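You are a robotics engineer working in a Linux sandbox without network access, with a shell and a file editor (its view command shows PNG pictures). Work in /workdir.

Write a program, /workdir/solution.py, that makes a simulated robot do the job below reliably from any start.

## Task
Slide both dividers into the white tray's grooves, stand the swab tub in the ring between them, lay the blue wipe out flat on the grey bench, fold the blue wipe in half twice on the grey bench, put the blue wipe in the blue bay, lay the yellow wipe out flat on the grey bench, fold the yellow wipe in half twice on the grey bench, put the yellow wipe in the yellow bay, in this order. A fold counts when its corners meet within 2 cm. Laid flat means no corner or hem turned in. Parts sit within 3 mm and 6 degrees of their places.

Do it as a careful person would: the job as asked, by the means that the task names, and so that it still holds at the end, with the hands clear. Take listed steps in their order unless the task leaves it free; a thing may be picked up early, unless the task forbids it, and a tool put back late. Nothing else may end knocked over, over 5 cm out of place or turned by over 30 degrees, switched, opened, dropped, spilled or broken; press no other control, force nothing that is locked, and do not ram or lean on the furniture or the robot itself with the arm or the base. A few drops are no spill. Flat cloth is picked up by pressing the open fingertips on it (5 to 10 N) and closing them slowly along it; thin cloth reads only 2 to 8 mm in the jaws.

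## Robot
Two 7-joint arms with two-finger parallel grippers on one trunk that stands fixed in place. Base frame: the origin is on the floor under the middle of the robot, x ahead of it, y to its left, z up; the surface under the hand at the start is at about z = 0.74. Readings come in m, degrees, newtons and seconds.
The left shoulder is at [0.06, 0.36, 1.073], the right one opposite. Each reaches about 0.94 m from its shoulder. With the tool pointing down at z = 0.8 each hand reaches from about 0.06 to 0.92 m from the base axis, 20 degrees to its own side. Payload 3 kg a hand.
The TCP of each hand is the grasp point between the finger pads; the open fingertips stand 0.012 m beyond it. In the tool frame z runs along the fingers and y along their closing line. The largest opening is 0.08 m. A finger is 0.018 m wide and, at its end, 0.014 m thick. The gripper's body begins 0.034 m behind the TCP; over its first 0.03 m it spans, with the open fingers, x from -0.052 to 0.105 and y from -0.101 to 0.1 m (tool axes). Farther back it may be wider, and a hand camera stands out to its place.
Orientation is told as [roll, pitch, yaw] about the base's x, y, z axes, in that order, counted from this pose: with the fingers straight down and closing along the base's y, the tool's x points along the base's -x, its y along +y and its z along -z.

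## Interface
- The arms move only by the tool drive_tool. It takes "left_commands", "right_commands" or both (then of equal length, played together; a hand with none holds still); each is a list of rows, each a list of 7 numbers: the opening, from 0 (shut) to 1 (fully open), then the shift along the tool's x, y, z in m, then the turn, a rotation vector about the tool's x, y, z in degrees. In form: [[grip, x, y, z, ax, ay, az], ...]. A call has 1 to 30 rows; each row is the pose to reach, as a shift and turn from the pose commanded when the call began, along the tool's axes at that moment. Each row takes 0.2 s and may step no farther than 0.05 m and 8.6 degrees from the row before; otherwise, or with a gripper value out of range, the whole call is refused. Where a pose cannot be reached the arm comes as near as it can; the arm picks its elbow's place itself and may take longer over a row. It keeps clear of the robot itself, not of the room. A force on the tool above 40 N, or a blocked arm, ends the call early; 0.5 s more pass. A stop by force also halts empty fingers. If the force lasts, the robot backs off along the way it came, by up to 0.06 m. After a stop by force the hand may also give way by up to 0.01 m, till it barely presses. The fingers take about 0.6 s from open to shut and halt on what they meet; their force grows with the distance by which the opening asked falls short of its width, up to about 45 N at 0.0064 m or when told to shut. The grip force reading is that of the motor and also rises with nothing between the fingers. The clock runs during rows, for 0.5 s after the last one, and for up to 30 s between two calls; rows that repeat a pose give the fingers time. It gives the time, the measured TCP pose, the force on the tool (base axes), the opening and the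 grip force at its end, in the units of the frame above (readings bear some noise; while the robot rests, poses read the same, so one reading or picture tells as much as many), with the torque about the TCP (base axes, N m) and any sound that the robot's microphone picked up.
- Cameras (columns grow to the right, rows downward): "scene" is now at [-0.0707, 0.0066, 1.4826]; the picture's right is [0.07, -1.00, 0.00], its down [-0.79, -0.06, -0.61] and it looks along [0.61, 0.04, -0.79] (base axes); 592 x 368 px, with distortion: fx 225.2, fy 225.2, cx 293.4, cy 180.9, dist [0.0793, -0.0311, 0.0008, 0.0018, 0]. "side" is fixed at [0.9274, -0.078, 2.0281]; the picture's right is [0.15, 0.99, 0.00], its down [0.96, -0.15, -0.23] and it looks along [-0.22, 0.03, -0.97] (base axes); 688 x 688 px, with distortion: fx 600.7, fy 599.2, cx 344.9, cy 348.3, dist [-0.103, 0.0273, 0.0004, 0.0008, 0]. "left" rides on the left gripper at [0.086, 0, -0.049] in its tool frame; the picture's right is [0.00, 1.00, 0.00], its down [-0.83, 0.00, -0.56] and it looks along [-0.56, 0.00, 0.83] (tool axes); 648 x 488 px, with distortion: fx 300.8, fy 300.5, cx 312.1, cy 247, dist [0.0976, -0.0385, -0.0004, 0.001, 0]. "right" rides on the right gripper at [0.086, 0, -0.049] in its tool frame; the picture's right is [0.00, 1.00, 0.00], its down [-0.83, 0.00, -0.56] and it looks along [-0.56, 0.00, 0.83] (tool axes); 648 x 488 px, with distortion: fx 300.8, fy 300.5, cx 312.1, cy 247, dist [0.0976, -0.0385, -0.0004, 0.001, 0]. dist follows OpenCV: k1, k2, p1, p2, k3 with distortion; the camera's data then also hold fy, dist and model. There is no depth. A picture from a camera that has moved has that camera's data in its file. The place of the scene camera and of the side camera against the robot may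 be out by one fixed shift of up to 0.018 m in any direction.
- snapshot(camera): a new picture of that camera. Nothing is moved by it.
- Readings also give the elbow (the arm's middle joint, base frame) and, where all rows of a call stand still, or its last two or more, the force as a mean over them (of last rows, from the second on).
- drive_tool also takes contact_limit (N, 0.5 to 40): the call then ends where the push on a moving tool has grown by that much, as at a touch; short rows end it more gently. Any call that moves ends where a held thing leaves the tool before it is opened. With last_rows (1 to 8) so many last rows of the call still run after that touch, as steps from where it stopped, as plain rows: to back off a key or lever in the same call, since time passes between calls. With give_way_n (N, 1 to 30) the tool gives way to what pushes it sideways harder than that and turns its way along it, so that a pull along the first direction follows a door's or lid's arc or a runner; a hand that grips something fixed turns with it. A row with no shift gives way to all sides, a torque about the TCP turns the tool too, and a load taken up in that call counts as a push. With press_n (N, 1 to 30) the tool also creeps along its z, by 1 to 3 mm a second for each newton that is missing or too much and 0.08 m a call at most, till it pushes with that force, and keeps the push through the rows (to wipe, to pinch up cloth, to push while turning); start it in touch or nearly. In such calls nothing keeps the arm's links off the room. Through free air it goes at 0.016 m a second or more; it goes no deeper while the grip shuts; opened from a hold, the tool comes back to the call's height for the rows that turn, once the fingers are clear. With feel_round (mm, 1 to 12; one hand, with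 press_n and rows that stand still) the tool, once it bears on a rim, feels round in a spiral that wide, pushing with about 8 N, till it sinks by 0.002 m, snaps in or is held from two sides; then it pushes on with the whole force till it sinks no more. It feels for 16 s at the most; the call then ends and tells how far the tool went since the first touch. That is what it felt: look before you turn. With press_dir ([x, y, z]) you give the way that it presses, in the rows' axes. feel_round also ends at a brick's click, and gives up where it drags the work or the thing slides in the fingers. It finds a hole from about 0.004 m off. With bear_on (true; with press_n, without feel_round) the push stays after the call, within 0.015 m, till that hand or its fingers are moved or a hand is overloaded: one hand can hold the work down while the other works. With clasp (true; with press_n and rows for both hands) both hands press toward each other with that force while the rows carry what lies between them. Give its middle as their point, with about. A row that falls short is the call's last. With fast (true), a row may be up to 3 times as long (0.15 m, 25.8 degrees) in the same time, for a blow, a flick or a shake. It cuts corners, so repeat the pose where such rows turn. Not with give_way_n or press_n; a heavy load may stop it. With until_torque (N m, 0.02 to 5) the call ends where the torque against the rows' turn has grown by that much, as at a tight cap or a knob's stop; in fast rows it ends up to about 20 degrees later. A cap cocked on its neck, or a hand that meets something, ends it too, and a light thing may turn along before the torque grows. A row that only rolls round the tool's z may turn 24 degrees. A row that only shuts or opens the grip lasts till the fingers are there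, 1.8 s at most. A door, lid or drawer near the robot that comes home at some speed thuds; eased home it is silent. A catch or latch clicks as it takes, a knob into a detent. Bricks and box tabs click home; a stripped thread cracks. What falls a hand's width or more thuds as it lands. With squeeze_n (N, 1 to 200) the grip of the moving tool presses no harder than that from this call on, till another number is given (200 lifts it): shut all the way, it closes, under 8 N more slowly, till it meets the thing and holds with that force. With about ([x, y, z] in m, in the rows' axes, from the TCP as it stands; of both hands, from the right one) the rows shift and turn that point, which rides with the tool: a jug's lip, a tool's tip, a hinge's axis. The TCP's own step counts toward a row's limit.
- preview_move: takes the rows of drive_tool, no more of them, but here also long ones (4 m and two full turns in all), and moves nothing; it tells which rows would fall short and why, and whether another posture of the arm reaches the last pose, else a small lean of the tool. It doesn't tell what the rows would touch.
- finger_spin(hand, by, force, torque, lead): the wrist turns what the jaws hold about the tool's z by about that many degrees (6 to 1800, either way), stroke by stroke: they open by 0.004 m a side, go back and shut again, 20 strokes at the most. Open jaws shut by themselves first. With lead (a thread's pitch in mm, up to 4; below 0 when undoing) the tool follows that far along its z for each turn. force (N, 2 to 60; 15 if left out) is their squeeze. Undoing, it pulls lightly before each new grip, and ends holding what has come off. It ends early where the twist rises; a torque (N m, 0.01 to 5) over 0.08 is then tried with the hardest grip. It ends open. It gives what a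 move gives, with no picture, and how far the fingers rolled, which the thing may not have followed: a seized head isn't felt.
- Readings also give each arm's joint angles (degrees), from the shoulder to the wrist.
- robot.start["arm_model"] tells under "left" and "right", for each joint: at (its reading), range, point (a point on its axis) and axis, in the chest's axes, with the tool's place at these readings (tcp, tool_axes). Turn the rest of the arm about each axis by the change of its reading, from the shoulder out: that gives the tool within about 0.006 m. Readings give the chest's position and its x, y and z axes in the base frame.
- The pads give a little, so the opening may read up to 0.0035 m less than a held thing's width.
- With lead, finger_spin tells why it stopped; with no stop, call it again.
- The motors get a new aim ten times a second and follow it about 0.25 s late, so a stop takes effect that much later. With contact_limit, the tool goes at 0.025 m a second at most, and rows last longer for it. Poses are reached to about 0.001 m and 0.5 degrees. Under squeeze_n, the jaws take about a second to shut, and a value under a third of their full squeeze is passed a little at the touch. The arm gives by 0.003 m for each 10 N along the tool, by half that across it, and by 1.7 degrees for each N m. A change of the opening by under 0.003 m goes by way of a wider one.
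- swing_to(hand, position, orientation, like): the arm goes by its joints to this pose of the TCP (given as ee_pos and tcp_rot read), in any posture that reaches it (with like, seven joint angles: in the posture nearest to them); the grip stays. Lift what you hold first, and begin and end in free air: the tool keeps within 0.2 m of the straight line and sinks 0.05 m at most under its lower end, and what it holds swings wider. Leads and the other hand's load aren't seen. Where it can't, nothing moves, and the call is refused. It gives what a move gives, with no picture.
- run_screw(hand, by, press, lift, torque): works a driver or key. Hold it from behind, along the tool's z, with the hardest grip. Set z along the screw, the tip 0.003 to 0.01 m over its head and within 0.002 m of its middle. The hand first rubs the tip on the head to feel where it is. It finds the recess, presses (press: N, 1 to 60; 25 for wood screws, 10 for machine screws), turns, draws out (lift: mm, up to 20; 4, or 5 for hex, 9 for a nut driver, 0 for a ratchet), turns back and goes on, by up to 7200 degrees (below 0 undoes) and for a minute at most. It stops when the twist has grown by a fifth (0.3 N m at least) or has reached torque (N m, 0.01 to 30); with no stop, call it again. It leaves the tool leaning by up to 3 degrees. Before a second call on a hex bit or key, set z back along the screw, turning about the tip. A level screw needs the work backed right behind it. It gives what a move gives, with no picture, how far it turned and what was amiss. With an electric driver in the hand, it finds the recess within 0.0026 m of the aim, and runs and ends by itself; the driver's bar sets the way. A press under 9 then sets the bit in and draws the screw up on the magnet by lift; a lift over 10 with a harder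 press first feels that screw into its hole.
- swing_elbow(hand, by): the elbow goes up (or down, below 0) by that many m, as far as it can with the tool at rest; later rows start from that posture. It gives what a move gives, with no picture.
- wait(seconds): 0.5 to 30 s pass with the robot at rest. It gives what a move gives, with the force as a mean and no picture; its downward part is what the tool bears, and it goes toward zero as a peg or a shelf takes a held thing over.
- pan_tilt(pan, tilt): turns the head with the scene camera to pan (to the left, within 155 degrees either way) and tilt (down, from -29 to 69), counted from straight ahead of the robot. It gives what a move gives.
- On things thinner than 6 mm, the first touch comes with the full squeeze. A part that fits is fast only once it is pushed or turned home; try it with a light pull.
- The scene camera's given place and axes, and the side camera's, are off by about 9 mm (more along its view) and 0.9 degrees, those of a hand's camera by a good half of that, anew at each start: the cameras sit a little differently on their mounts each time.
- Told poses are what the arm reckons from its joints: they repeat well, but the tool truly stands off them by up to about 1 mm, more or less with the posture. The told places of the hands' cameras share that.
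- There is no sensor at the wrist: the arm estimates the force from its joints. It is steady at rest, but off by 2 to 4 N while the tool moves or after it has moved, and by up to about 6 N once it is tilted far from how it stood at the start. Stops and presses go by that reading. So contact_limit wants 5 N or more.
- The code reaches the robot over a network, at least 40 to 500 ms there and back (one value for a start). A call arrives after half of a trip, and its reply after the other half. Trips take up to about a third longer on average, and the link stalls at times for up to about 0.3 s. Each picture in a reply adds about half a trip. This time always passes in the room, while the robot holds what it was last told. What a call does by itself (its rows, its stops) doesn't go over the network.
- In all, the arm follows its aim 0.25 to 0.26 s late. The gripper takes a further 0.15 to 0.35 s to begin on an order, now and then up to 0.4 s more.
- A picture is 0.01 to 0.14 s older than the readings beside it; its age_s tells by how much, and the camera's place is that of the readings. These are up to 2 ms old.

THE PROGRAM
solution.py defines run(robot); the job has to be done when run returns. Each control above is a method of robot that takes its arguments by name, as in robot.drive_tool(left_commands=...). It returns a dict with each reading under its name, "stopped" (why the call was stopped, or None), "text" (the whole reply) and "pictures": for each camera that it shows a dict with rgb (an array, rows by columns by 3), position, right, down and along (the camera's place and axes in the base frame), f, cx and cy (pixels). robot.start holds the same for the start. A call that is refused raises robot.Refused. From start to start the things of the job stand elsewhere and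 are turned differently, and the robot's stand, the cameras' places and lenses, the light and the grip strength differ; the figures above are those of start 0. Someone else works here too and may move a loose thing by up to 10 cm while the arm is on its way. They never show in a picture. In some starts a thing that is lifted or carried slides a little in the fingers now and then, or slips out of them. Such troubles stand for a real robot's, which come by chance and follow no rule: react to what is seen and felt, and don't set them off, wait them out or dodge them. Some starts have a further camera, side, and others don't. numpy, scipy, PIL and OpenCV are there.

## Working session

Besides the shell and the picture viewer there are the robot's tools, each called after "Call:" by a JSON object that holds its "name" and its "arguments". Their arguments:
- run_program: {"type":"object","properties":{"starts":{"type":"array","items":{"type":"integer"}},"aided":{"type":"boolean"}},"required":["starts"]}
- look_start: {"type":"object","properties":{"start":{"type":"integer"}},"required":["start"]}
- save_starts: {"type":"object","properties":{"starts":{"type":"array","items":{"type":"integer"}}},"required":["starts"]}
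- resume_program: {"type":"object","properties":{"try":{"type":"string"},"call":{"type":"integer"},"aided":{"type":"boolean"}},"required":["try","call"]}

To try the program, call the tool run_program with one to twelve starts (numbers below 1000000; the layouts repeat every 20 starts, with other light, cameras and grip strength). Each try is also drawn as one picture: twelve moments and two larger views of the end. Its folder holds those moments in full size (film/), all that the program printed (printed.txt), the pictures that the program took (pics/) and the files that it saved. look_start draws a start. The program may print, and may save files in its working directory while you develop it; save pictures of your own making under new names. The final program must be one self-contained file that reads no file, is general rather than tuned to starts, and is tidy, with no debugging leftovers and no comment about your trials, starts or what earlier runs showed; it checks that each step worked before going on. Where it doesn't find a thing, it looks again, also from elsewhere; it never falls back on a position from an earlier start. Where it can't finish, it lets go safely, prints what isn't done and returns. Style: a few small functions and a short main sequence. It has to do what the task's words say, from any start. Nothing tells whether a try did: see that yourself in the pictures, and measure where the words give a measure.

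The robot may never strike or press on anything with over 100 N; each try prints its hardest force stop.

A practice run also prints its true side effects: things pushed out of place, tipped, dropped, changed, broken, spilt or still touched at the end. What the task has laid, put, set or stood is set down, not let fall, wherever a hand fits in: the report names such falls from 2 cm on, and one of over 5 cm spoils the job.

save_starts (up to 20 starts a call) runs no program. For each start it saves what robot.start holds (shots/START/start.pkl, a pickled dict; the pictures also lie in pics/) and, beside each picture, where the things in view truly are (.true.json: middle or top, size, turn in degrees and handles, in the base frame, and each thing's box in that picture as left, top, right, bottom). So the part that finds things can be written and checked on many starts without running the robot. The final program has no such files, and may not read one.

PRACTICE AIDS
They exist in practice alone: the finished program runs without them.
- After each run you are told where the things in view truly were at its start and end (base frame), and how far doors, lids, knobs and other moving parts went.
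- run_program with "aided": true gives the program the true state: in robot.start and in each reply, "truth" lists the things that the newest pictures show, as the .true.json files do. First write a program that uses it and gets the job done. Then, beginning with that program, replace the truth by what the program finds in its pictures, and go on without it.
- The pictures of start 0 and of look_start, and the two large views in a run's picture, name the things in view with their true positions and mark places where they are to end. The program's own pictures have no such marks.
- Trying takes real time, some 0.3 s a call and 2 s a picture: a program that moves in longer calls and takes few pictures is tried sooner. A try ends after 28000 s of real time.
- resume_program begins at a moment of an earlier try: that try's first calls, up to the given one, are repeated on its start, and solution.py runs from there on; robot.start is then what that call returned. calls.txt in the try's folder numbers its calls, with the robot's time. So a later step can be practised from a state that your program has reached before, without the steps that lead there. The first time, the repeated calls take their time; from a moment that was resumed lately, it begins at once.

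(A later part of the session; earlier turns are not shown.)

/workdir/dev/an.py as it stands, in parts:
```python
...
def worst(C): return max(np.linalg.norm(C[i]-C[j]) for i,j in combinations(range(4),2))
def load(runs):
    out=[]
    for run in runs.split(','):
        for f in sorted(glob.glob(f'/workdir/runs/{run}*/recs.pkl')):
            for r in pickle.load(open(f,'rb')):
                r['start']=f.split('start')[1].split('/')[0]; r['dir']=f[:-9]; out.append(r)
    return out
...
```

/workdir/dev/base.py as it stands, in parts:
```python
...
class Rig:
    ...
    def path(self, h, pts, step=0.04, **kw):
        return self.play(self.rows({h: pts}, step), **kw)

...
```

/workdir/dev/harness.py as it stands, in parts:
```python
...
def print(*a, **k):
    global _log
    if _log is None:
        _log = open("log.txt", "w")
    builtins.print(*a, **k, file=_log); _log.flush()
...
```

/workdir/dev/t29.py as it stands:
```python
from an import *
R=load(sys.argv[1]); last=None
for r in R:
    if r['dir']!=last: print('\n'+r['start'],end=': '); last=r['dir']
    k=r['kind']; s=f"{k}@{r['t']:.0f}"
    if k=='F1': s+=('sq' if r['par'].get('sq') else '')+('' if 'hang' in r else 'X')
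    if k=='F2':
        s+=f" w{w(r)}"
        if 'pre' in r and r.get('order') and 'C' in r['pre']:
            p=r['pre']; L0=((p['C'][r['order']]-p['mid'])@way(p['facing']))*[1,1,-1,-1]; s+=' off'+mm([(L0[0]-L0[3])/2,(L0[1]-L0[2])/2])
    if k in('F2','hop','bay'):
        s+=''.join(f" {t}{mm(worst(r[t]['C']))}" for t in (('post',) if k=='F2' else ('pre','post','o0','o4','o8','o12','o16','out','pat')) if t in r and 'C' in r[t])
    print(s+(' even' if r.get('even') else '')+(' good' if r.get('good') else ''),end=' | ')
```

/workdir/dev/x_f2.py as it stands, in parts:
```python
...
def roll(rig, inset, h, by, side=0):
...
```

```bash
cd /workdir/dev; cat harness.py; cat ed.py; cat t32.py; python3 t32.py 072 073 2>&1 | tail -90
```

```text
# ================= development harness =================
from itertools import combinations
import builtins, time, pickle, traceback
_log = None
def print(*a, **k):
    global _log
    if _log is None:
        _log = open("log.txt", "w")
    builtins.print(*a, **k, file=_log); _log.flush()
np.set_printoptions(precision=4, suppress=True, linewidth=200)
VIEWS = []
T0 = time.time()
class Spy:
    def __init__(self, robot):
        self._r = robot; self.start = robot.start; self.Refused = robot.Refused; self.n = 0; self.truth = robot.start.get("truth"); self.last = robot.start
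        self.elbow = [0, 0]
    def __getattr__(self, name):
        f = getattr(self._r, name)
        def call(**kw):
            if time.time() - T0 > V.get("limit", 1800) and name == "snapshot" and kw["camera"] == "left": raise Failed("out of time")
            if time.time() - T0 > V.get("limit", 1800) + 150: raise Failed("out of time")
            r = f(**kw); self.n += 1
            if r.get("truth") is not None and name == "snapshot": self.truth = r["truth"]
            if name == "snapshot":
                p = dict(r["pictures"][kw["camera"]]); p.pop("rgb")
                VIEWS.append(dict(n=self.n, cam=kw["camera"], pic=p, truth=r.get("truth"), fix=RIG.fix.get(kw["camera"]) if RIG else None, state={k: v for k, v in self.last.items() if k[:5] in ("left_", "right")}))
                print(f"[{self.n}] snap {kw['camera']} #{len(VIEWS)-1}")
            elif "clock" in r and "left_ee_pos" in r:
                self.last = r
                self.elbow = [max(self.elbow[0], r["left_elbow"][1]), min(self.elbow[1], r["right_elbow"][1])]
                hs = [h for h in HANDS if h + "_commands" in kw or kw.get("hand") == h]
                o = {k: v for k, v in kw.items() if "commands" not in k}
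                extra = [l for l in r["text"].split("\n") if not l.startswith(("left_", "right_", "clock", "chest", "head", "left joints", "right joints", "stops so far", "hardest press"))]
                print(f"[{self.n}] t{r['clock']} {name if name != 'drive_tool' else ''}{o or ''}", *[f"{h[0]}:{r[h+'_ee_pos']}{r[h+'_tcp_rot']} F{r[h+'_force']} w{r[h+'_gripper_width']} ey{r[h+'_elbow'][1]:.2f} j{[int(j) for j in r[h+'_joint angles']]}".replace(", ", ",") for h in hs], *[" !! " + e[:150] for e in extra])
            else:
                print(f"[{self.n}] {name}", r["text"][:300])
            return r
        return call
RIG = None
def true(name, rig=None):
    if RIG.robot.truth is None: return []
    RIG.robot.snapshot(camera="side")
    return [t for t in RIG.robot.truth if t["name"] == name]
def note(*a):
    print(*a); builtins.print(*a)
def run(robot):
    global RIG
    t = time.time()
    spy = Spy(robot)
    RIG = Rig(spy)
    try:
        experiment(RIG)
    except Exception:
        print(traceback.format_exc()); note(traceback.format_exc().split("\n")[-2][-150:])
    pickle.dump(VIEWS, open("views.pkl", "wb"))
    note("real", round(time.time() - t), "elbows", spy.elbow)

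LAYOUTS = np.array([[0.5614, 0.2642, 0.9982], [0.5837, 0.2151, 0.989], [0.4935, 0.2104, 1.0358], [0.5667, 0.2768, 1.0218], [0.5899, 0.2548, 1.057], [0.4728, 0.2177, 1.0291], [0.6048, 0.2848, 1.0611], [0.5467, 0.231, 1.0385], [0.6288, 0.2162, 1.0805], [0.6068, 0.3269, 1.0164], [0.5048, 0.2366, 1.064], [0.5453, 0.2087, 1.0472], [0.5826, 0.2271, 1.0307], [0.6056, 0.2264, 1.017], [0.4628, 0.2471, 1.0186], [0.4563, 0.256, 1.0283], [0.515, 0.2658, 1.0849], [0.5355, 0.2281, 0.9809], [0.5842, 0.266, 1.003], [0.5577, 0.2604, 1.0648]])
def layout(rig):
    return int(np.argmin(np.linalg.norm(LAYOUTS - rig.robot.start["left_ee_pos"], axis=1)))
def corners_of(colour, tag=""):
    t = true(colour + " wipe")
    if not t: return None, None
    t = t[0]
    C = np.array(t["own_corners"])
    note(tag, "d01,12,23,30,02,13", [int(round(1000 * np.linalg.norm(C[i] - C[j]))) for i, j in ((0, 1), (1, 2), (2, 3), (3, 0), (0, 2), (1, 3))], t["lies_open"], t["top_z"])
    print(t)
    return C, np.array(t["centre"])

V = dict(colour="blue")
EVENTS = open("events.txt", "w") if False else None
def ev(*a):
    global EVENTS
    if EVENTS is None: EVENTS = open("events.txt", "w")
    s = " ".join(str(np.round(1000 * x, 1).tolist()).replace(" ", "") if isinstance(x, np.ndarray) else str(x) for x in a)
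    print("EV", s); builtins.print(s, file=EVENTS); EVENTS.flush()
def mm(x):
    return str(np.round(1000 * np.array(x)).astype(int).tolist()).replace(" ", "")
def cloth():
    t = [t for t in (RIG.robot.truth or []) if t["name"] == V["colour"] + " wipe"]
    return t[0] if t else None
def stack(t, turn=0):
    C = np.array(t["own_corners"])[V.get("order", [0, 1, 2, 3])]
    R = placed(frame([0, 0, 0], -turn), C - C[3])[:3]
    return f"d{mm(R[:, 0])} e{mm(R[:, 1])} z{mm(R[:, 2])} top {t['top_z']} WORST {mm(max(np.linalg.norm(C[i] - C[j]) for i, j in combinations(range(4), 2)))}"
def mark(tag, *a):
    rig = RIG
    if tag == "survey":
        t = cloth(); s = [f"  see#{len(VIEWS)-1} t{rig.state['clock']:.0f} share {a[0].share:.2f}"]
        if t:
            C = np.array(t["own_corners"]); s += ["true", t["lies_open"], mm([np.linalg.norm(C[i] - C[j]) for i, j in ((0, 1), (1, 2), (2, 3), (3, 0), (0, 2), (1, 3))]), t["top_z"]]
        return ev(*s)
    if tag == "bay":
        t = true(V["colour"] + " wipe")
        if not t: return ev(tag, *a)
        C = np.array(t[0]["own_corners"])
        return ev("BAY", *a[1:], stack(t[0], a[0]))
    if tag in ("pre", "held", "folded"):
        t = true(V["colour"] + " wipe")
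        if not t: return ev(" ", tag)
        C = np.array(t[0]["own_corners"])
        if tag == "pre":
            n, mid, d, e = a[0], a[1], way(a[2]), way(a[2] + 90)
            V["n"] = n
            far = [i for i in range(4) if (C[i] - mid) @ d > 0]
            if len(far) != 2: V["pairs"] = []; return ev("odd")
            V["pairs"] = [(i, [j for j in ((i + 1) % 4, (i - 1) % 4) if j not in far][0]) for i in far]
            V["pairs"].sort(key=(lambda p: p[0] not in V.get("top", ())) if n == 2 else (lambda p: -C[p[0]] @ e))
            if n == 1: V["top"] = far
            else: (ot, ob), (it, ib) = V["pairs"]; V["order"] = [ot, it, ib, ob]
            V["line"] = [f"F{n} pre", mm([((C[i] + C[j] - 2 * mid) @ d, (C[i] - C[j]) @ e) for i, j in V["pairs"]])]
        elif tag == "held":
            if V["n"] == 2: ev("   held", *a, stack(t[0]))
        elif V["n"] == 2: ev(*V["line"], stack(t[0]))
        elif V["pairs"]: ev(*V["line"], "fold", mm([(C[i] - C[j])[:2] for i, j in V["pairs"]]), "WORST", mm(max(np.linalg.norm(C[i] - C[j]) for i, j in V["pairs"])))
        return
    ev(tag, *a)

def both_calibrated(rig, parts=False):
    find_tray(rig)
    if parts:
        insert_dividers(rig); stand_tub(rig)
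    ready_left(rig)

RECS = []
def begin(kind, **par):
    RECS.append(dict(kind=kind, par=par, t=RIG.state["clock"], colour=V["colour"], cycle=V.get("cycle")))
    return par
def rec(tag, shape=None, look=(), **kw):
    if not RECS: return
    for hand in look:
        if V.get("pics", 1): RIG.look(hand)
    if shape is None:
        t = true(V["colour"] + " wipe"); t = t[0] if t else None
    else:
        t = cloth(); kw.update(quad=shape.quad(), rim=np.float32(shape.rim[:, :2]), share=shape.share)
    if t: kw.update(C=np.array(t["own_corners"]), top=t["top_z"], open=t["lies_open"])
    RECS[-1][tag] = dict(kw, n=RIG.robot.n, poses={h: RIG.pose(h) for h in HANDS})
    RECS[-1]["order"] = V.get("order"); RECS[-1]["pairs"] = V.get("pairs")
    pickle.dump(RECS, open("recs.pkl", "wb"))
    return kw.get("C")
def worst(C):
    return max(np.linalg.norm(C[i] - C[j]) for i, j in combinations(range(4), 2))
def pair_up(C, mid, facing, n):
    if C is None: return
    d, e = way(facing), way(facing + 90)
    far = [i for i in range(4) if (C[i] - mid) @ d > 0]
    if len(far) != 2 or (far[0] - far[1]) % 2 == 0: V["pairs"] = None; return
    V["pairs"] = [(i, [j for j in ((i + 1) % 4, (i - 1) % 4) if j not in far][0]) for i in far]
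    V["pairs"].sort(key=(lambda p: p[0] not in V.get("top", ())) if n == 2 else (lambda p: -C[p[0]] @ e))
    if n == 1: V["top"] = far
    else: (ot, ob), (it, ib) = V["pairs"]; V["order"] = [ot, it, ib, ob]
RNG = None
def pick(*a):
    global RNG
    if RNG is None: RNG = np.random.default_rng(int(sum(np.asarray(p["rgb"]).sum() for p in RIG.robot.start.get("pictures", {}).values())) + 1)
    return a[RNG.integers(len(a))]
A, B, C, D, E, F = [f'/workdir/src/{n}.py' for n in 'a_core b_parts c_see d_cloth e_fold f_main'.split()]
def sub(path, old, new, count=1):
    s = open(path).read(); assert old in s, (path, old); open(path, 'w').write(s.replace(old, new) if count == 0 else s.replace(old, new, count))
def between(path, a, b, new):
    s = open(path).read(); i = s.index(a); j = s.index(b, i) if b else len(s); open(path, 'w').write(s[:i] + new + s[j:])
from an import *
import re
rows=[]
for run in sys.argv[1].split(','):
  for d in sorted(glob.glob(f'/workdir/runs/{run}_*')):
    try: R=[r for r in pickle.load(open(d+'/recs.pkl','rb')) if r['kind']=='two']
    except Exception: continue
    L=[l for l in open(d+'/events.txt') if 'see#' in l or l.startswith('two')]
    idx=[i for i,l in enumerate(L) if l.startswith('two')]
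    for r,i in zip(R,idx):
        if i+1>=len(L) or 'see#' not in L[i+1] or 'C' not in r['pre']: continue
        p=r['pre']; h=p['holds']; out=np.degrees(np.arctan2(*(h[1]-h[0])[1::-1]))-90
        dc=[np.linalg.norm(p['C'][:,:2]-x[:2],axis=1).min() for x in h]
        import cv2
        box=sorted(cv2.minAreaRect(p['rim'])[1])
        rows.append((p['share'],f"{run}.{d[-3:]} {p['share']:.2f}->{L[i+1].split()[3]} W{mm(worst(p['C']))} box{mm(box)} out{out%360:.0f} span{mm(np.linalg.norm(h[0]-h[1]))} dc{mm(dc)} w{w(r)}"))
for _,l in sorted(rows): print(l)
072.188 0.28->0.58 W39 box[134,146] out86 span94 dc[104,25] w2.3,2.2
072.186 0.42->0.77 W210 box[125,208] out92 span169 dc[32,30] w2.2,1.9
072.190 0.42->0.54 W205 box[130,216] out277 span131 dc[102,81] w2.3,2.3
072.180 0.43->0.43 W231 box[121,237] out188 span183 dc[31,33] w4.0,2.5
072.180 0.43->0.52 W241 box[119,240] out1 span172 dc[91,71] w2.2,2.4
072.190 0.43->0.78 W220 box[130,217] out94 span178 dc[32,30] w2.3,2.3
072.180 0.43->0.43 W222 box[130,220] out94 span169 dc[33,31] w3.5,1.7
072.183 0.44->0.80 W220 box[132,219] out94 span180 dc[33,31] w2.3,1.1
072.180 0.45->0.72 W263 box[179,232] out137 span108 dc[35,101] w1.6,1.6
072.189 0.47->0.87 W248 box[133,244] out98 span205 dc[34,30] w2.2,2.2
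072.185 0.50->0.88 W251 box[125,251] out96 span192 dc[42,31] w2.1,2.2
072.184 0.55->0.61 W282 box[188,221] out20 span100 dc[66,33] w1.9,1.6
072.184 0.56->0.55 W280 box[183,227] out87 span134 dc[18,32] w2.1,0.0
072.184 0.67->0.61 W223 box[186,246] out206 span128 dc[25,75] w4.6,3.4
072.182 0.75->0.69 W318 box[239,246] out266 span207 dc[32,34] w0.0,2.3
```

```bash
cd /workdir; cat src/b_parts.py
```

```text
# ---------------------------------------------------------------- the tray and its parts

FLOOR = BENCH + 0.004                       # top of the tray's floor
BAY = {"blue": 0.111, "yellow": -0.111}     # middles of the bays, along the tray
GROOVES = (-0.029, 0.029)
LABEL = (box((-0.0527, 0.0527), (-0.0527, 0.0527), (0,))[:, None] + disc(0.007, count=16)).reshape(-1, 3)
DIVIDER = [np.r_[box((-0.0015, 0.0015), (-0.0848, 0.0848), (0.004, 0.039)),
                 box((-0.0015, 0.0015), (-0.081, 0.081), (0.0,))],
           box((-0.006, 0.006), (-0.022, 0.022), (0.039, 0.057))]
LID = [np.r_[disc(0.021, 0.074), disc(0.021, 0.09)]]
ASIDE = {"left": tool((0.52, 0.33, 0.85), -30), "right": tool((0.46, -0.36, 0.82), 10)}
ON_BENCH = np.array([0.02, 0.02, 1e-5, 1e-5, 1e-5, 0.3])    # how a standing thing may differ from a guess


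def over_bench(point):
    return 0.2 < point[0] < 1.03 and abs(point[1]) < 0.7


def spot(view, colour, z, least=12):
    """The patches of a colour over the bench, each with its middle."""
    found = [(view.middle(blob, z), blob) for blob in view.blobs(colour, least)]
    return [(middle, blob) for middle, blob in found if over_bench(middle)]


def guess_tray(view):
    """The tray's rough pose: a blue and a yellow label with white floor between them."""
    best, brightest = None, 1.15 * np.median(view.rgb)
    labels = [[middle for middle, blob in spot(view, colour, FLOOR, 40) if 0.007 < view.area(blob, FLOOR) < 0.018]
              for colour in BAY]
    for blue, yellow in product(*labels):
        pose = frame((blue + yellow) / 2, heading(blue - yellow) - 90)
        floor = view.pixels(placed(pose, box((-0.05, -0.04, 0.04, 0.05), (-0.01, 0, 0.01), (0,))))
        light = np.median(cv2.remap(view.rgb, np.float32([floor]), None, cv2.INTER_LINEAR).min(2))
        if abs(gap(blue, yellow) - 2 * BAY["blue"]) < 0.035 and light > brightest:
            best, brightest = pose, light
    return best


def label_edges(view, tray, colours=tuple(BAY)):
    edges = []
    for colour in colours:
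        near = [blob for middle, blob in spot(view, colour, FLOOR, 400)
                if gap(middle, placed(tray, [0, BAY[colour], 0])) < 0.065]
        if near:
            edges.append((view, view.edge(near[0], colour), LABEL + [0, BAY[colour], 0]))
    return edges


def calibrate(rig, hand, tray, poses, doubt):
    """Fits the hand camera's mounting error and the tray's pose to the labels seen from the poses."""
    edges = []
    for pose in poses:
        rig.travel(hand, pose)
        edges += label_edges(rig.look(hand), tray)
    if len(edges) <= len(poses):
        return False

    def residuals(x):
        return np.concatenate([misfit(nudged(view.told, x[:6]), rays, [placed(nudged(tray, x[6:]), label)])
                               for view, rays, label in edges])

    x, share = solve(residuals, [0.003] * 3 + [0.004] * 3 + [doubt, doubt, 1e-4, 1e-6, 1e-6, 5 * doubt])
    print("calib", hand, np.round(x, 4), share)  # DEV
    if share > 0.7:
        rig.fix[hand], rig.tray = x[:6], nudged(tray, x[6:])
    return share > 0.7


def find_tray(rig):
    """Finds the tray and calibrates the right hand's camera on it."""
    for lookout in (None, (0.6, -0.3, BENCH), (0.6, -0.1, BENCH)):
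        if lookout:
            rig.travel("right", viewpoint(lookout, 0.45, 0, 15))
        tray = guess_tray(rig.look("right" if lookout else "scene"))
        round_it = ((0.3, -65, 10), (0.25, 0, 0), (0.3, 65, 10), (0.33, 0, 22))
        if tray is not None and calibrate(rig, "right", tray, [viewpoint(tray[:3, 3], *how) for how in round_it], 0.02):
            return
    raise Failed("the tray was not found")


def follow_tray(rig, bare=tuple(BAY)):
    """Finds the tray anew by its bare labels, in case it has been moved."""
    for distance in (0.3, 0.42):
        rig.travel("right", viewpoint(rig.tray[:3, 3], distance, 0, 0, 12), 0.2)
        view = rig.look("right")
        for guess in (rig.tray, guess_tray(view)):
            edges = [] if guess is None else label_edges(view, guess, bare)
            if len(edges) < len(bare):
                continue
            x, share = solve(lambda x: np.concatenate([misfit(view.pose, rays, [placed(nudged(guess, x), label)])
                                                       for _, rays, label in edges]), ON_BENCH)
            print("tray", np.round(x[[0, 1, 5]], 4), round(share, 2))  # DEV
            if share > 0.6:
                if gap(placed(nudged(guess, x), LABEL), placed(rig.tray, LABEL)).max() > 0.002:
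                    rig.tray = nudged(guess, x)
                return
    raise Failed("the tray is no longer to be found")


def ready_left(rig):
    """Calibrates the left hand's camera on the tray, with the right hand out of its way."""
    for _ in range(3):
        follow_tray(rig)
        rig.move("right", tool([0.56, -0.38, 0.92]), ASIDE["right"])
        over = placed(rig.tray, [-0.04, 0.15, 0.2])
        if calibrate(rig, "left", rig.tray, [tool(over, -20), tool(over, -85, -10), tool(over, -150)], 0.0005):
            return
        rig.travel("left", ASIDE["left"])
    raise Failed("the left hand's camera does not show the tray")


def fit_things(view, colour, blobs, model, guesses, spread):
    """Refines the poses of like things by the outlines of their patches; gives them and the share that fits."""
    rays = np.concatenate([view.edge(blob, colour) for blob in blobs] + [np.empty((0, 3))])
    if len(rays) < 20:
        return guesses, 0.0

    def poses(x):
        return [nudged(guess, part) for guess, part in zip(guesses, x.reshape(-1, 6))]

    x, share = solve(lambda x: misfit(view.pose, rays, [placed(p, solid) for p in poses(x) for solid in model]),
                     np.tile(spread, len(guesses)))
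    print("fit", colour, [np.round(coordinates("right", p @ FINGERS_DOWN), 4).tolist() for p in poses(x)], round(share, 2))  # DEV
    return poses(x), share


def in_tray(tray, point):
    return (np.abs(placed(np.linalg.inv(tray), point)[..., :2]) < (0.09, 0.195)).all(-1)


def divider_in_rest(view, tray, count):
    """Pose of the nearest of so many dividers that stand in the rest."""
    blobs = [blob for middle, blob in spot(view, "red", BENCH + 0.03, 150) if not in_tray(tray, middle)]
    if not blobs:
        return None
    points = view.on_plane(np.argwhere(np.any(blobs, 0))[::5, ::-1], BENCH + 0.03)
    yaw = wrap(heading(np.linalg.eigh(np.cov(points[:, :2].T))[1][:, 0]), 180)
    rest = frame(at_height(points.mean(0), BENCH + 0.006), yaw)
    guesses = [rest @ frame([0.044 * (k - (count - 1) / 2), 0, 0]) for k in range(count)]
    poses, share = fit_things(view, "red", blobs, DIVIDER, guesses, ON_BENCH)
    return poses[0] if share > 0.4 else None


def standing_tub(view):
    lids = spot(view, "green", BENCH + 0.085, 100)
    if not lids:
        return None
    middle, blob = lids[0]
    (pose,), share = fit_things(view, "green", [blob], LID, [frame(at_height(middle, BENCH))], ON_BENCH * [1, 1, 1, 1, 1, 1e-4])
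    return pose if share > 0.3 else None


def holding(rig):
    return 0.035 < rig.width("right") < 0.048


def take(rig, find, grasp_of):
    """Homes in on a part with the right hand and lifts it; gives its pose in the hand, if it is held."""
    rig.opening["right"] = OPEN
    for _ in range(5):
        part = find(rig.look("right"))
        if part is None:
            return None
        grasp = grasp_of(part)
        hover = grasp @ frame([0, 0, -0.065])
        if np.linalg.norm(hover[:3, 3] - rig.place("right")) < 0.008:
            break
        rig.travel("right", hover, 0.12)
    rig.opening["right"] = 0.066
    if not rig.move("right", hover, grasp, step=0.015):
        rig.grip(["right"], 0.0)
    held = np.linalg.inv(rig.pose("right")) @ part
    rig.move("right", shifted(rig.pose("right"), 0.03 * UP), step=0.01)
    return held if holding(rig) else None


def lower_into(rig, goal, shifts, near):
    """Lowers the held part till it is that near its seat, trying to the sides where it lands on a rim."""
    for shift in shifts:
        height = min(rig.place("right")[2] - goal[2, 3] + 0.005, 0.065)
        rig.move("right", shifted(rig.pose("right"), 0.003 * UP), shifted(goal, shift + height * UP), step=0.012)
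        if not holding(rig):
            return False
        rig.move("right", shifted(goal, shift - 0.003 * UP), contact_limit=8)
        print("depth short", rig.place("right") - goal[:3, 3])  # DEV
        if rig.place("right")[2] - goal[2, 3] < near:
            return True
    return False


def release(rig):
    rig.grip(["right"], 0.06)
    rig.move("right", shifted(rig.pose("right"), 0.07 * UP))


def pushed_home(rig, top, force):
    """Presses on a part with the shut fingers; tells whether its top is where it belongs."""
    rig.grip(["right"], 0.0)
    rig.travel("right", tool(top + (FINGERTIP + 0.025) * UP, -90), 0.13)
    touched = rig.move("right", tool(top + (FINGERTIP - 0.008) * UP, -90), contact_limit=force)
    error = rig.place("right")[2] - FINGERTIP - top[2]
    print("pushed home", bool(touched), error)  # DEV
    rig.move("right", shifted(rig.pose("right"), 0.06 * UP))
    return touched and abs(error) < 0.004


def put_back(rig, grasp):
    """Returns the held part to where it was taken."""
    if holding(rig):
        rig.travel("right", shifted(grasp, 0.04 * UP))
        lower_into(rig, grasp, np.outer([0, 1, -1], 0.003 * at_height(grasp[:3, 0], 0)), 0.01)
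        release(rig)


def seat_divider(rig, seat, held):
    """Slides the held divider down its grooves, allowing for how it has shifted in the fingers."""
    for least_tilt in (0.07, 0.0):
        rig.travel("right", shifted(seat, 0.075 * UP) @ np.linalg.inv(held), 0.14)
        view, expected = rig.look("right"), rig.pose("right") @ held
        (seen,), _ = fit_things(view, "red", view.blobs("red", 1000)[:1], DIVIDER, [expected],
                                [0.008, 0.001, 0.008, 0.01, 0.15, 0.02])
        print("in hand change", np.round(coordinates("right", np.linalg.inv(expected) @ seen @ FINGERS_DOWN), 4))  # DEV
        if gap(seen[:3, 2], expected[:3, 2]) < least_tilt and abs(seat[:, 0] @ (seen - expected)[:, 3]) < 0.003:
            seen = shifted(expected, (seen - expected)[2, 3] * UP)
        held = np.linalg.inv(rig.pose("right")) @ seen
        if lower_into(rig, seat @ np.linalg.inv(held), np.outer([0, 1, -1, 2, -2], 0.0016 * seat[:3, 0]), 0.02):
            return True
    return False


def insert_divider(rig, groove, count):
    for attempt in range(4):
        rig.opening["right"] = OPEN
        rig.travel("right", viewpoint(placed(rig.tray, [0.17, 0, 0]), 0.36, 25 * (attempt % 2), 0))
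        held = take(rig, lambda view: divider_in_rest(view, rig.tray, count),
                    lambda divider: reaching("right", placed(divider, [0, 0, 0.054]), heading(divider[:3, 0])))
        if held is None:
            continue
        grasp = shifted(rig.pose("right"), -0.03 * UP)
        follow_tray(rig)
        seat = rig.tray @ frame([0, groove, 0], -90)
        if not seat_divider(rig, seat, held):
            put_back(rig, grasp)
            continue
        release(rig)
        if any(pushed_home(rig, placed(seat, [0, 0, 0.057]), force) for force in (7, 15)):
            return
        break
    raise Failed("a divider would not go into its grooves")


def insert_dividers(rig):
    for done, groove in enumerate(GROOVES):
        insert_divider(rig, groove, len(GROOVES) - done)


def stand_tub(rig):
    for attempt in range(5):
        rig.opening["right"] = OPEN
        lids = spot(rig.look("scene"), "green", BENCH + 0.08, 4)
        place = lids[0][0] if lids else placed(rig.tray, [0.15 * (attempt != 1), (0.25, 0, 0.1, 0.4, 0.25)[attempt], 0])
        rig.travel("right", viewpoint(place, 0.3, 20, -10), 0.18)
        held = take(rig, standing_tub,
                    lambda tub: reaching("right", placed(tub, [0, 0, 0.068]), heading(tub[:3, 3] - SHOULDER["right"])))
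        if held is None:
            continue
        grasp, yaw = shifted(rig.pose("right"), -0.03 * UP), rig.state["right_tcp_rot"][2]
        follow_tray(rig)
        goal = rig.tray @ frame(np.zeros(3), -90 - yaw) @ np.linalg.inv(held)
        rig.travel("right", shifted(goal, 0.075 * UP))
        if not lower_into(rig, goal, [np.zeros(3), *(0.002 * way(side) for side in (-90, 90, 0, 180))], 0.005):
            put_back(rig, grasp)
            continue
        release(rig)
        if any(pushed_home(rig, placed(rig.tray, [0, 0, 0.09]), force) for force in (7, 15)):
            return
        break
    raise Failed("the swab tub would not go into its ring")
```

```bash
cd /workdir/dev; python3 t32.py 066,067,068,069,070,071,072,073 2>&1 | awk '$2+0<0.40' | head -70; python3 t29.py 072 2>&1 | head -40
```

```text
073.145 0.13->0.21 W53 box[83,128] out159 span93 dc[99,16] w1.3,5.5
073.141 0.15->0.15 W19 box[75,131] out185 span91 dc[105,14] w4.8,5.8
073.141 0.15->0.14 W19 box[72,132] out181 span97 dc[112,15] w6.1,4.5
073.140 0.16->0.19 W30 box[86,132] out181 span94 dc[92,4] w7.7,4.7
073.149 0.19->0.40 W18 box[109,130] out10 span89 dc[18,102] w3.1,2.6
073.145 0.21->0.27 W121 box[132,132] out317 span97 dc[21,32] w1.9,2.7
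073.157 0.23->0.32 W16 box[118,128] out173 span86 dc[124,68] w4.6,3.4
073.156 0.24->0.27 W18 box[116,132] out174 span89 dc[132,71] w6.1,3.8
073.153 0.27->0.28 W102 box[129,149] out83 span94 dc[83,61] w1.8,0.0
073.156 0.27->0.34 W78 box[135,148] out186 span99 dc[116,57] w3.2,3.8
073.153 0.28->0.28 W96 box[136,153] out7 span88 dc[30,99] w2.1,0.0
073.153 0.28->0.28 W102 box[134,152] out274 span91 dc[28,100] w1.8,1.6
072.188 0.28->0.58 W39 box[134,146] out86 span94 dc[104,25] w2.3,2.2
073.149 0.31->0.73 W186 box[150,185] out308 span100 dc[34,34] w2.1,2.3
073.157 0.33->0.39 W106 box[145,171] out81 span92 dc[125,60] w2.3,2.7
073.156 0.34->0.44 W121 box[149,169] out13 span87 dc[11,98] w3.4,4.8
073.157 0.38->0.49 W179 box[128,217] out184 span142 dc[55,69] w2.3,2.3
073.157 0.39->0.38 W181 box[128,209] out81 span127 dc[17,37] w0.0,4.9

180: two@155 | F1@252 | F2@300 w3.4,3.9 off[1,-1] | two@329 | two@368 | two@407 | 
181: F1@230sq | F2@295 w4.3,4.3 off[-1,1] post33 | two@371 | 
182: two@188 | F1@288sq | F2@354 w3.8,3.8 off[-1,-4] | F2@389 w5.0,4.1 off[4,-3] post20 | hop@431 pre20 post16 | hop@473 pre16 post18 | hop@516 pre18 post18 | 
183: F1@196sq | F2@257 w3.8,3.8 off[-1,1] | two@291 | F1@367sq | 
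184: two@186 | two@222 | two@318 | F1@414 | F2@467 w4.3,5.1 off[-2,3] post29 | hop@518 pre29 post23 | hop@563 pre23 post21 | hop@617 pre21 post21 | 
185: F1@207 | two@260 | F1@335 | F2@385 w4.2,3.5 off[-3,1] | two@422 | 
186: F1@172sq | F2@248 w3.7,4.7 off[0,-2] | two@281 | F1@334sq | F2@394 w4.7,5.3 off[0,4] post14 | bay@446 pre14 post20 | 
187: F1@233 | F2@282 w4.4,4.1 off[-1,1] post33 | hop@338 pre33 post22 | hop@386 pre22 post12 | bay@431 pre12 post14 | 
188: F1@226 | F2@283 w4.5,4.0 off[0,-1] post39 | two@347 | 
189: F1@191sq | F2@253 w3.7,3.2 off[-1,3] | two@281 | F1@350sq | F2@405 w4.0,5.3 off[-2,1] | two@445 | 
190: F1@180sq | F2@239 w3.5,3.5 off[2,-1] | two@270 | F1@328sq | F2@389 w3.5,3.5 off[-2,7] | two@424 | 
191: F1@243sq | F2@299 w5.0,4.3 off[1,0] post10 | bay@348 pre10 post11 | 
```

```bash
cd /workdir; python3 - <<'E'
import glob,re,collections,os,time
R=collections.defaultdict(list)
for d in sorted(glob.glob('runs/*_start*')):
    try: s=open(d+'/log.txt').read()
    except: continue
    m=re.findall(r'^real (\d+)',s,re.M); t=re.findall(r'\] t([\d.]+) ',s); n=re.findall(r'^\[(\d+)\]',s,re.M)
    if m and t: R[d[5:8]].append((int(m[-1]),float(t[-1]),int(n[-1]),s.count('] snap'),os.path.getmtime(d+'/log.txt')))
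for k,v in list(R.items())[-40:]:
    import numpy as np
    a=np.array(v); print(k,len(v),time.strftime('%H:%M',time.gmtime(a[:,4].max())),'real/sim %.2f (%.2f..%.2f)'%(a[:,0].sum()/a[:,1].sum(),(a[:,0]/a[:,1]).min(),(a[:,0]/a[:,1]).max()),'sim',int(a[:,1].mean()),'calls',int(a[:,2].mean()),'snaps',int(a[:,3].mean()))
E
```

```text
034 12 20:43 real/sim 1.82 (1.65..2.05) sim 773 calls 417 snaps 76
035 1 21:24 real/sim 0.74 (0.74..0.74) sim 230 calls 43 snaps 10
036 1 21:27 real/sim 0.45 (0.45..0.45) sim 188 calls 22 snaps 6
037 12 21:47 real/sim 1.65 (1.41..1.86) sim 542 calls 284 snaps 61
038 1 21:56 real/sim 0.48 (0.48..0.48) sim 183 calls 26 snaps 8
039 1 22:15 real/sim 0.71 (0.71..0.71) sim 189 calls 34 snaps 16
040 1 22:25 real/sim 0.35 (0.35..0.35) sim 209 calls 37 snaps 12
041 1 22:34 real/sim 0.65 (0.65..0.65) sim 221 calls 31 snaps 12
042 12 23:00 real/sim 2.10 (1.96..2.25) sim 575 calls 305 snaps 86
043 1 23:06 real/sim 0.32 (0.32..0.32) sim 230 calls 71 snaps 25
044 1 23:09 real/sim 0.60 (0.60..0.60) sim 241 calls 44 snaps 15
045 12 23:40 real/sim 1.93 (1.62..2.13) sim 619 calls 333 snaps 80
046 1 23:44 real/sim 0.35 (0.35..0.35) sim 241 calls 46 snaps 12
047 12 01:01 real/sim 2.14 (1.81..2.86) sim 1094 calls 555 snaps 117
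048 12 01:32 real/sim 1.97 (1.90..2.11) sim 691 calls 351 snaps 82
049 12 02:17 real/sim 2.11 (1.93..2.27) sim 988 calls 508 snaps 107
050 12 02:49 real/sim 1.89 (1.84..1.97) sim 795 calls 372 snaps 73
051 12 03:20 real/sim 2.10 (1.90..2.23) sim 722 calls 351 snaps 58
052 12 03:40 real/sim 1.80 (1.51..1.93) sim 442 calls 221 snaps 48
053 12 04:07 real/sim 2.61 (2.45..2.84) sim 471 calls 231 snaps 49
054 12 04:25 real/sim 1.73 (1.63..1.87) sim 454 calls 225 snaps 48
055 1 04:33 real/sim 0.26 (0.26..0.26) sim 208 calls 15 snaps 6
056 1 04:35 real/sim 0.47 (0.47..0.47) sim 224 calls 33 snaps 19
057 1 04:38 real/sim 0.49 (0.49..0.49) sim 228 calls 36 snaps 18
058 1 04:43 real/sim 0.55 (0.55..0.55) sim 190 calls 39 snaps 11
059 12 05:09 real/sim 1.71 (1.48..1.87) sim 507 calls 256 snaps 49
060 12 05:31 real/sim 2.08 (1.91..2.23) sim 490 calls 249 snaps 52
061 12 06:17 real/sim 1.77 (1.52..1.90) sim 1199 calls 603 snaps 107
062 1 06:23 real/sim 0.42 (0.42..0.42) sim 222 calls 35 snaps 20
063 1 06:26 real/sim 0.46 (0.46..0.46) sim 229 calls 27 snaps 13
064 1 06:29 real/sim 0.56 (0.56..0.56) sim 235 calls 24 snaps 12
065 12 06:46 real/sim 1.80 (1.72..1.96) sim 411 calls 211 snaps 45
066 1 06:49 real/sim 0.56 (0.56..0.56) sim 54 calls 24 snaps 0
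067 1 06:57 real/sim 1.01 (1.01..1.01) sim 209 calls 62 snaps 13
068 12 07:18 real/sim 1.90 (1.78..2.00) sim 543 calls 270 snaps 51
069 1 07:37 real/sim 0.19 (0.19..0.19) sim 565 calls 48 snaps 20
070 1 07:45 real/sim 0.40 (0.40..0.40) sim 564 calls 44 snaps 14
071 1 07:51 real/sim 0.52 (0.52..0.52) sim 568 calls 48 snaps 14
072 12 08:43 real/sim 4.15 (3.46..4.63) sim 505 calls 276 snaps 54
073 12 09:24 real/sim 3.07 (2.74..3.46) sim 648 calls 332 snaps 62
```

```bash
cd /workdir/dev; ls -t *.py | head -20; cat an.py; cat > t40.py <<'E'
from an import *
import cv2
def slack(p):
    q=p['quad']; rim=p['rim']; s=np.sort(np.linalg.norm((q-np.roll(q,-1,0))[:,:2],axis=1))/0.245*2
    strays=max(abs(cv2.pointPolygonTest(np.float32(q[:,:2]),tuple(map(float,x)),True)) for x in rim[::3])
    blunt=np.linalg.norm(q[:,None,:2]-rim,axis=2).min(1).max()
    if p['share']*4<0.93: return 9
    return max(0.86-s.min(),s.max()-1.068,(strays-0.008)*20,(blunt-0.0068)*12)
rows=[]
for d in sorted(glob.glob('/workdir/runs/0[5-7]*')):
    if int(d.split('/')[-1][:3])<59: continue
    try: R=pickle.load(open(d+'/recs.pkl','rb'))
    except Exception: continue
    for r in R:
        if r['kind'] in('hop','F2','bay') and 'post' in r and 'C' in r['post'] and 'quad' in r['post'] and 'pre' in r and 'C' in r['pre']:
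            rows.append((r['kind'],d.split('/')[-1],slack(r['pre']) if r['kind']!='F2' else 9,worst(r['pre']['C'])*1000,slack(r['post']),worst(r['post']['C'])*1000))
pickle.dump(rows,open('t40.pkl','wb'))
B=[-1,-0.02,0,0.025,0.065,0.16,99]
print('F2')
for a,b in zip(B,B[1:]): print(a,b,sorted(int(round(r[5])) for r in rows if r[0]=='F2' and a<=r[4]<b))
for k in('hop','bay'):
  for a,b in zip(B,B[1:]):
    print(k,'pre',a,b)
    for c,e in zip(B,B[1:]):
        x=[f"{r[3]:.0f}>{r[5]:.0f}" for r in sorted(rows,key=lambda r:r[5]) if r[0]==k and a<=r[2]<b and c<=r[4]<e]
        if x: print('    post',c,e,*x)
E
python3 t40.py
```

```text
t32.py
t29.py
x_all.py
harness.py
t31.py
t30.py
t28.py
t27.py
t26.py
x_v.py
x_j.py
last.py
x_cal.py
t25.py
t24.py
x_q.py
x_n.py
mkres.py
x_post.py
jt.py
import pickle,sys,glob,numpy as np
from itertools import combinations
def mm(x): return str(np.round(1000*np.array(x)).astype(int).tolist()).replace(' ','')
def way(a): return np.array([np.cos(np.radians(a)),np.sin(np.radians(a)),0])
def worst(C): return max(np.linalg.norm(C[i]-C[j]) for i,j in combinations(range(4),2))
def load(runs):
    out=[]
    for run in runs.split(','):
        for f in sorted(glob.glob(f'/workdir/runs/{run}*/recs.pkl')):
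            for r in pickle.load(open(f,'rb')):
                r['start']=f.split('start')[1].split('/')[0]; r['dir']=f[:-9]; out.append(r)
    return out
def axes(s):
    q=s['quad']; q=np.roll(q,-np.linalg.norm(q-np.median(s['C'],0),axis=1).argmin(),0)
    if 'back' in s: return np.array([s['back'],np.cross(s['back'],[0,0,1]),[0,0,1]]),q
    e=q[2]-q[3]; e/=np.linalg.norm(e); return np.array([np.cross(e,[0,0,1]),e,[0,0,1]]),q
def rel(r,tag,A=None):
    s=r[tag]; C=s['C'][r['order']]
    if A is None: A=axes(s)[0] if 'quad' in s else np.eye(3)
    return (C-C[3])[:3]@A.T
def stack(r,tag,A=None):
    if tag not in r or 'C' not in r[tag] or not r['order']: return '-'
    R=rel(r,tag,A); s=r[tag]
    t=f"d{mm(R[:,0])} e{mm(R[:,1])} z{mm(R[:,2])} W{mm(worst(s['C']))}"
    if tag=='post':
        t+=f" top{mm(s['top']-.74)}"
        if 'quad' in s: q=axes(s)[1]; t+=" "+mm(np.linalg.norm(q-np.roll(q,-1,0),axis=1))
    return t
def w(r): return '/'.join(','.join('%.1f'%(1000*x) for x in r[t]['widths']) for t in('shut','held') if t in r and 'widths' in r[t])
def pre(r):
    s=r['pre'];C=s['C']; d,e=way(s['facing']),way(s['facing']+90)
    return mm([((C[i]+C[j]-2*s['mid'])@d,(C[i]-C[j])@e) for i,j in r['pairs']]) if r['pairs'] else '?'
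def prs(r,t):
    return mm([(r[t]['C'][i]-r[t]['C'][j])[:2] for i,j in r['pairs']])+' W'+mm(max(np.linalg.norm(r[t]['C'][i]-r[t]['C'][j]) for i,j in r['pairs'])) if t in r and r['pairs'] else '-'
def par(r): return ' '.join(f"{k}={v*1000:g}" if isinstance(v,float) and abs(v)<.5 else f"{k}={v}" for k,v in r['par'].items())
if __name__=='__main__':
    R=load(sys.argv[1])
    for kind in sys.argv[2:]:
        print('==',kind)
        for r in sorted([r for r in R if r['kind']==kind and 'pre' in r],key=lambda r:[str(v) for v in r['par'].values()]):
            h=f"{r['start']}.{r['cycle']} {par(r)} w{w(r)}"
            if kind=='F1': print(h,'pre',pre(r),*(['open',prs(r,'open')] if 'open' in r else []),'->',prs(r,'post'),'top'+mm(r['post']['top']-.74) if 'post' in r else '')
            elif kind[:2]=='F2': print(h,'pre',pre(r),*[t+mm(-rel(r,t)[:,2]) for t in ('hang','held') if t in r and r['order'] and 'C' in r[t]],'->',stack(r,'post'))
            else: print(h,stack(r,'pre'),'->',stack(r,'post'))
F2
-1 -0.02 [6, 6, 6, 7, 7, 7, 7, 7, 7, 7, 8, 8, 8, 8, 8, 8, 9, 9, 9, 10, 10, 10, 10, 11, 11, 12, 12, 12, 12, 12, 12, 12, 12, 12, 13, 13, 14, 14, 14, 17]
-0.02 0 [7, 8, 9, 10, 11, 11, 13, 13, 13, 13, 18, 20, 22]
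0 0.025 [11, 12, 12, 13, 14, 15, 17, 17, 18, 20, 20, 20, 21]
0.025 0.065 [14, 16, 17, 17, 17, 18, 18, 19, 19, 20, 21, 21, 21, 22, 23, 23, 28]
0.065 0.16 [18, 19, 20, 20, 21, 21, 21, 21, 22, 22, 23, 23, 24, 25, 26, 26, 28, 29, 29, 31, 31, 32, 33, 35, 39, 48]
0.16 99 [21, 25, 29, 29, 30, 33, 33, 34, 35, 36, 36, 38, 39, 39, 41, 41, 43, 54]
hop pre -1 -0.02
    post -1 -0.02 8>11 6>12 12>12 7>13 12>15
    post -0.02 0 12>14
hop pre -0.02 0
    post -0.02 0 20>16 18>17 16>18
    post 0 0.025 18>18
hop pre 0 0.025
    post -1 -0.02 21>8 18>17
    post -0.02 0 18>14
    post 0 0.025 20>17
hop pre 0.025 0.065
    post -1 -0.02 18>16 17>16 21>17 18>17
    post -0.02 0 22>12 23>20 28>23
    post 0.025 0.065 27>18 18>18 21>19 21>24
    post 0.065 0.16 24>23
hop pre 0.065 0.16
    post -1 -0.02 24>13 19>14
    post -0.02 0 20>15 22>18 20>24
    post 0 0.025 21>18 25>20
    post 0.025 0.065 33>22 35>27
    post 0.065 0.16 23>21 21>21 23>22
hop pre 0.16 99
    post 0.065 0.16 29>23
    post 0.16 99 43>34
bay pre -1 -0.02
    post -1 -0.02 8>7 12>11 11>12 10>13
    post -0.02 0 7>9 17>17
    post 0 0.025 12>10 8>13 16>16
    post 0.025 0.065 7>8 6>9 12>9 9>10 13>10 10>11 12>14 8>25
    post 0.065 0.16 7>15 11>16 17>16 16>18 14>20 8>22
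    post 0.16 99 17>21
bay pre -0.02 0
    post -1 -0.02 9>10
    post -0.02 0 10>9 12>14 14>15 22>16
    post 0 0.025 17>15 11>16 20>21
    post 0.025 0.065 7>11 23>22
    post 0.065 0.16 14>11 12>11 13>13 18>24
bay pre 0 0.025
    post -0.02 0 11>11
    post 0 0.025 17>18
    post 0.025 0.065 12>13 20>17 20>18
    post 0.065 0.16 14>21 20>22 15>24 17>25
bay pre 0.025 0.065
    post 0 0.025 19>16 22>16
    post 0.025 0.065 17>12
    post 0.065 0.16 17>15
    post 0.16 99 14>100
bay pre 0.065 0.16
    post 0.025 0.065 21>19 29>23 21>24 31>28
    post 0.065 0.16 26>24 28>27 31>29 39>33 48>45
    post 0.16 99 18>22
bay pre 0.16 99
    post 0.025 0.065 29>21 30>27 54>33
    post 0.065 0.16 25>19 36>30 35>32
```

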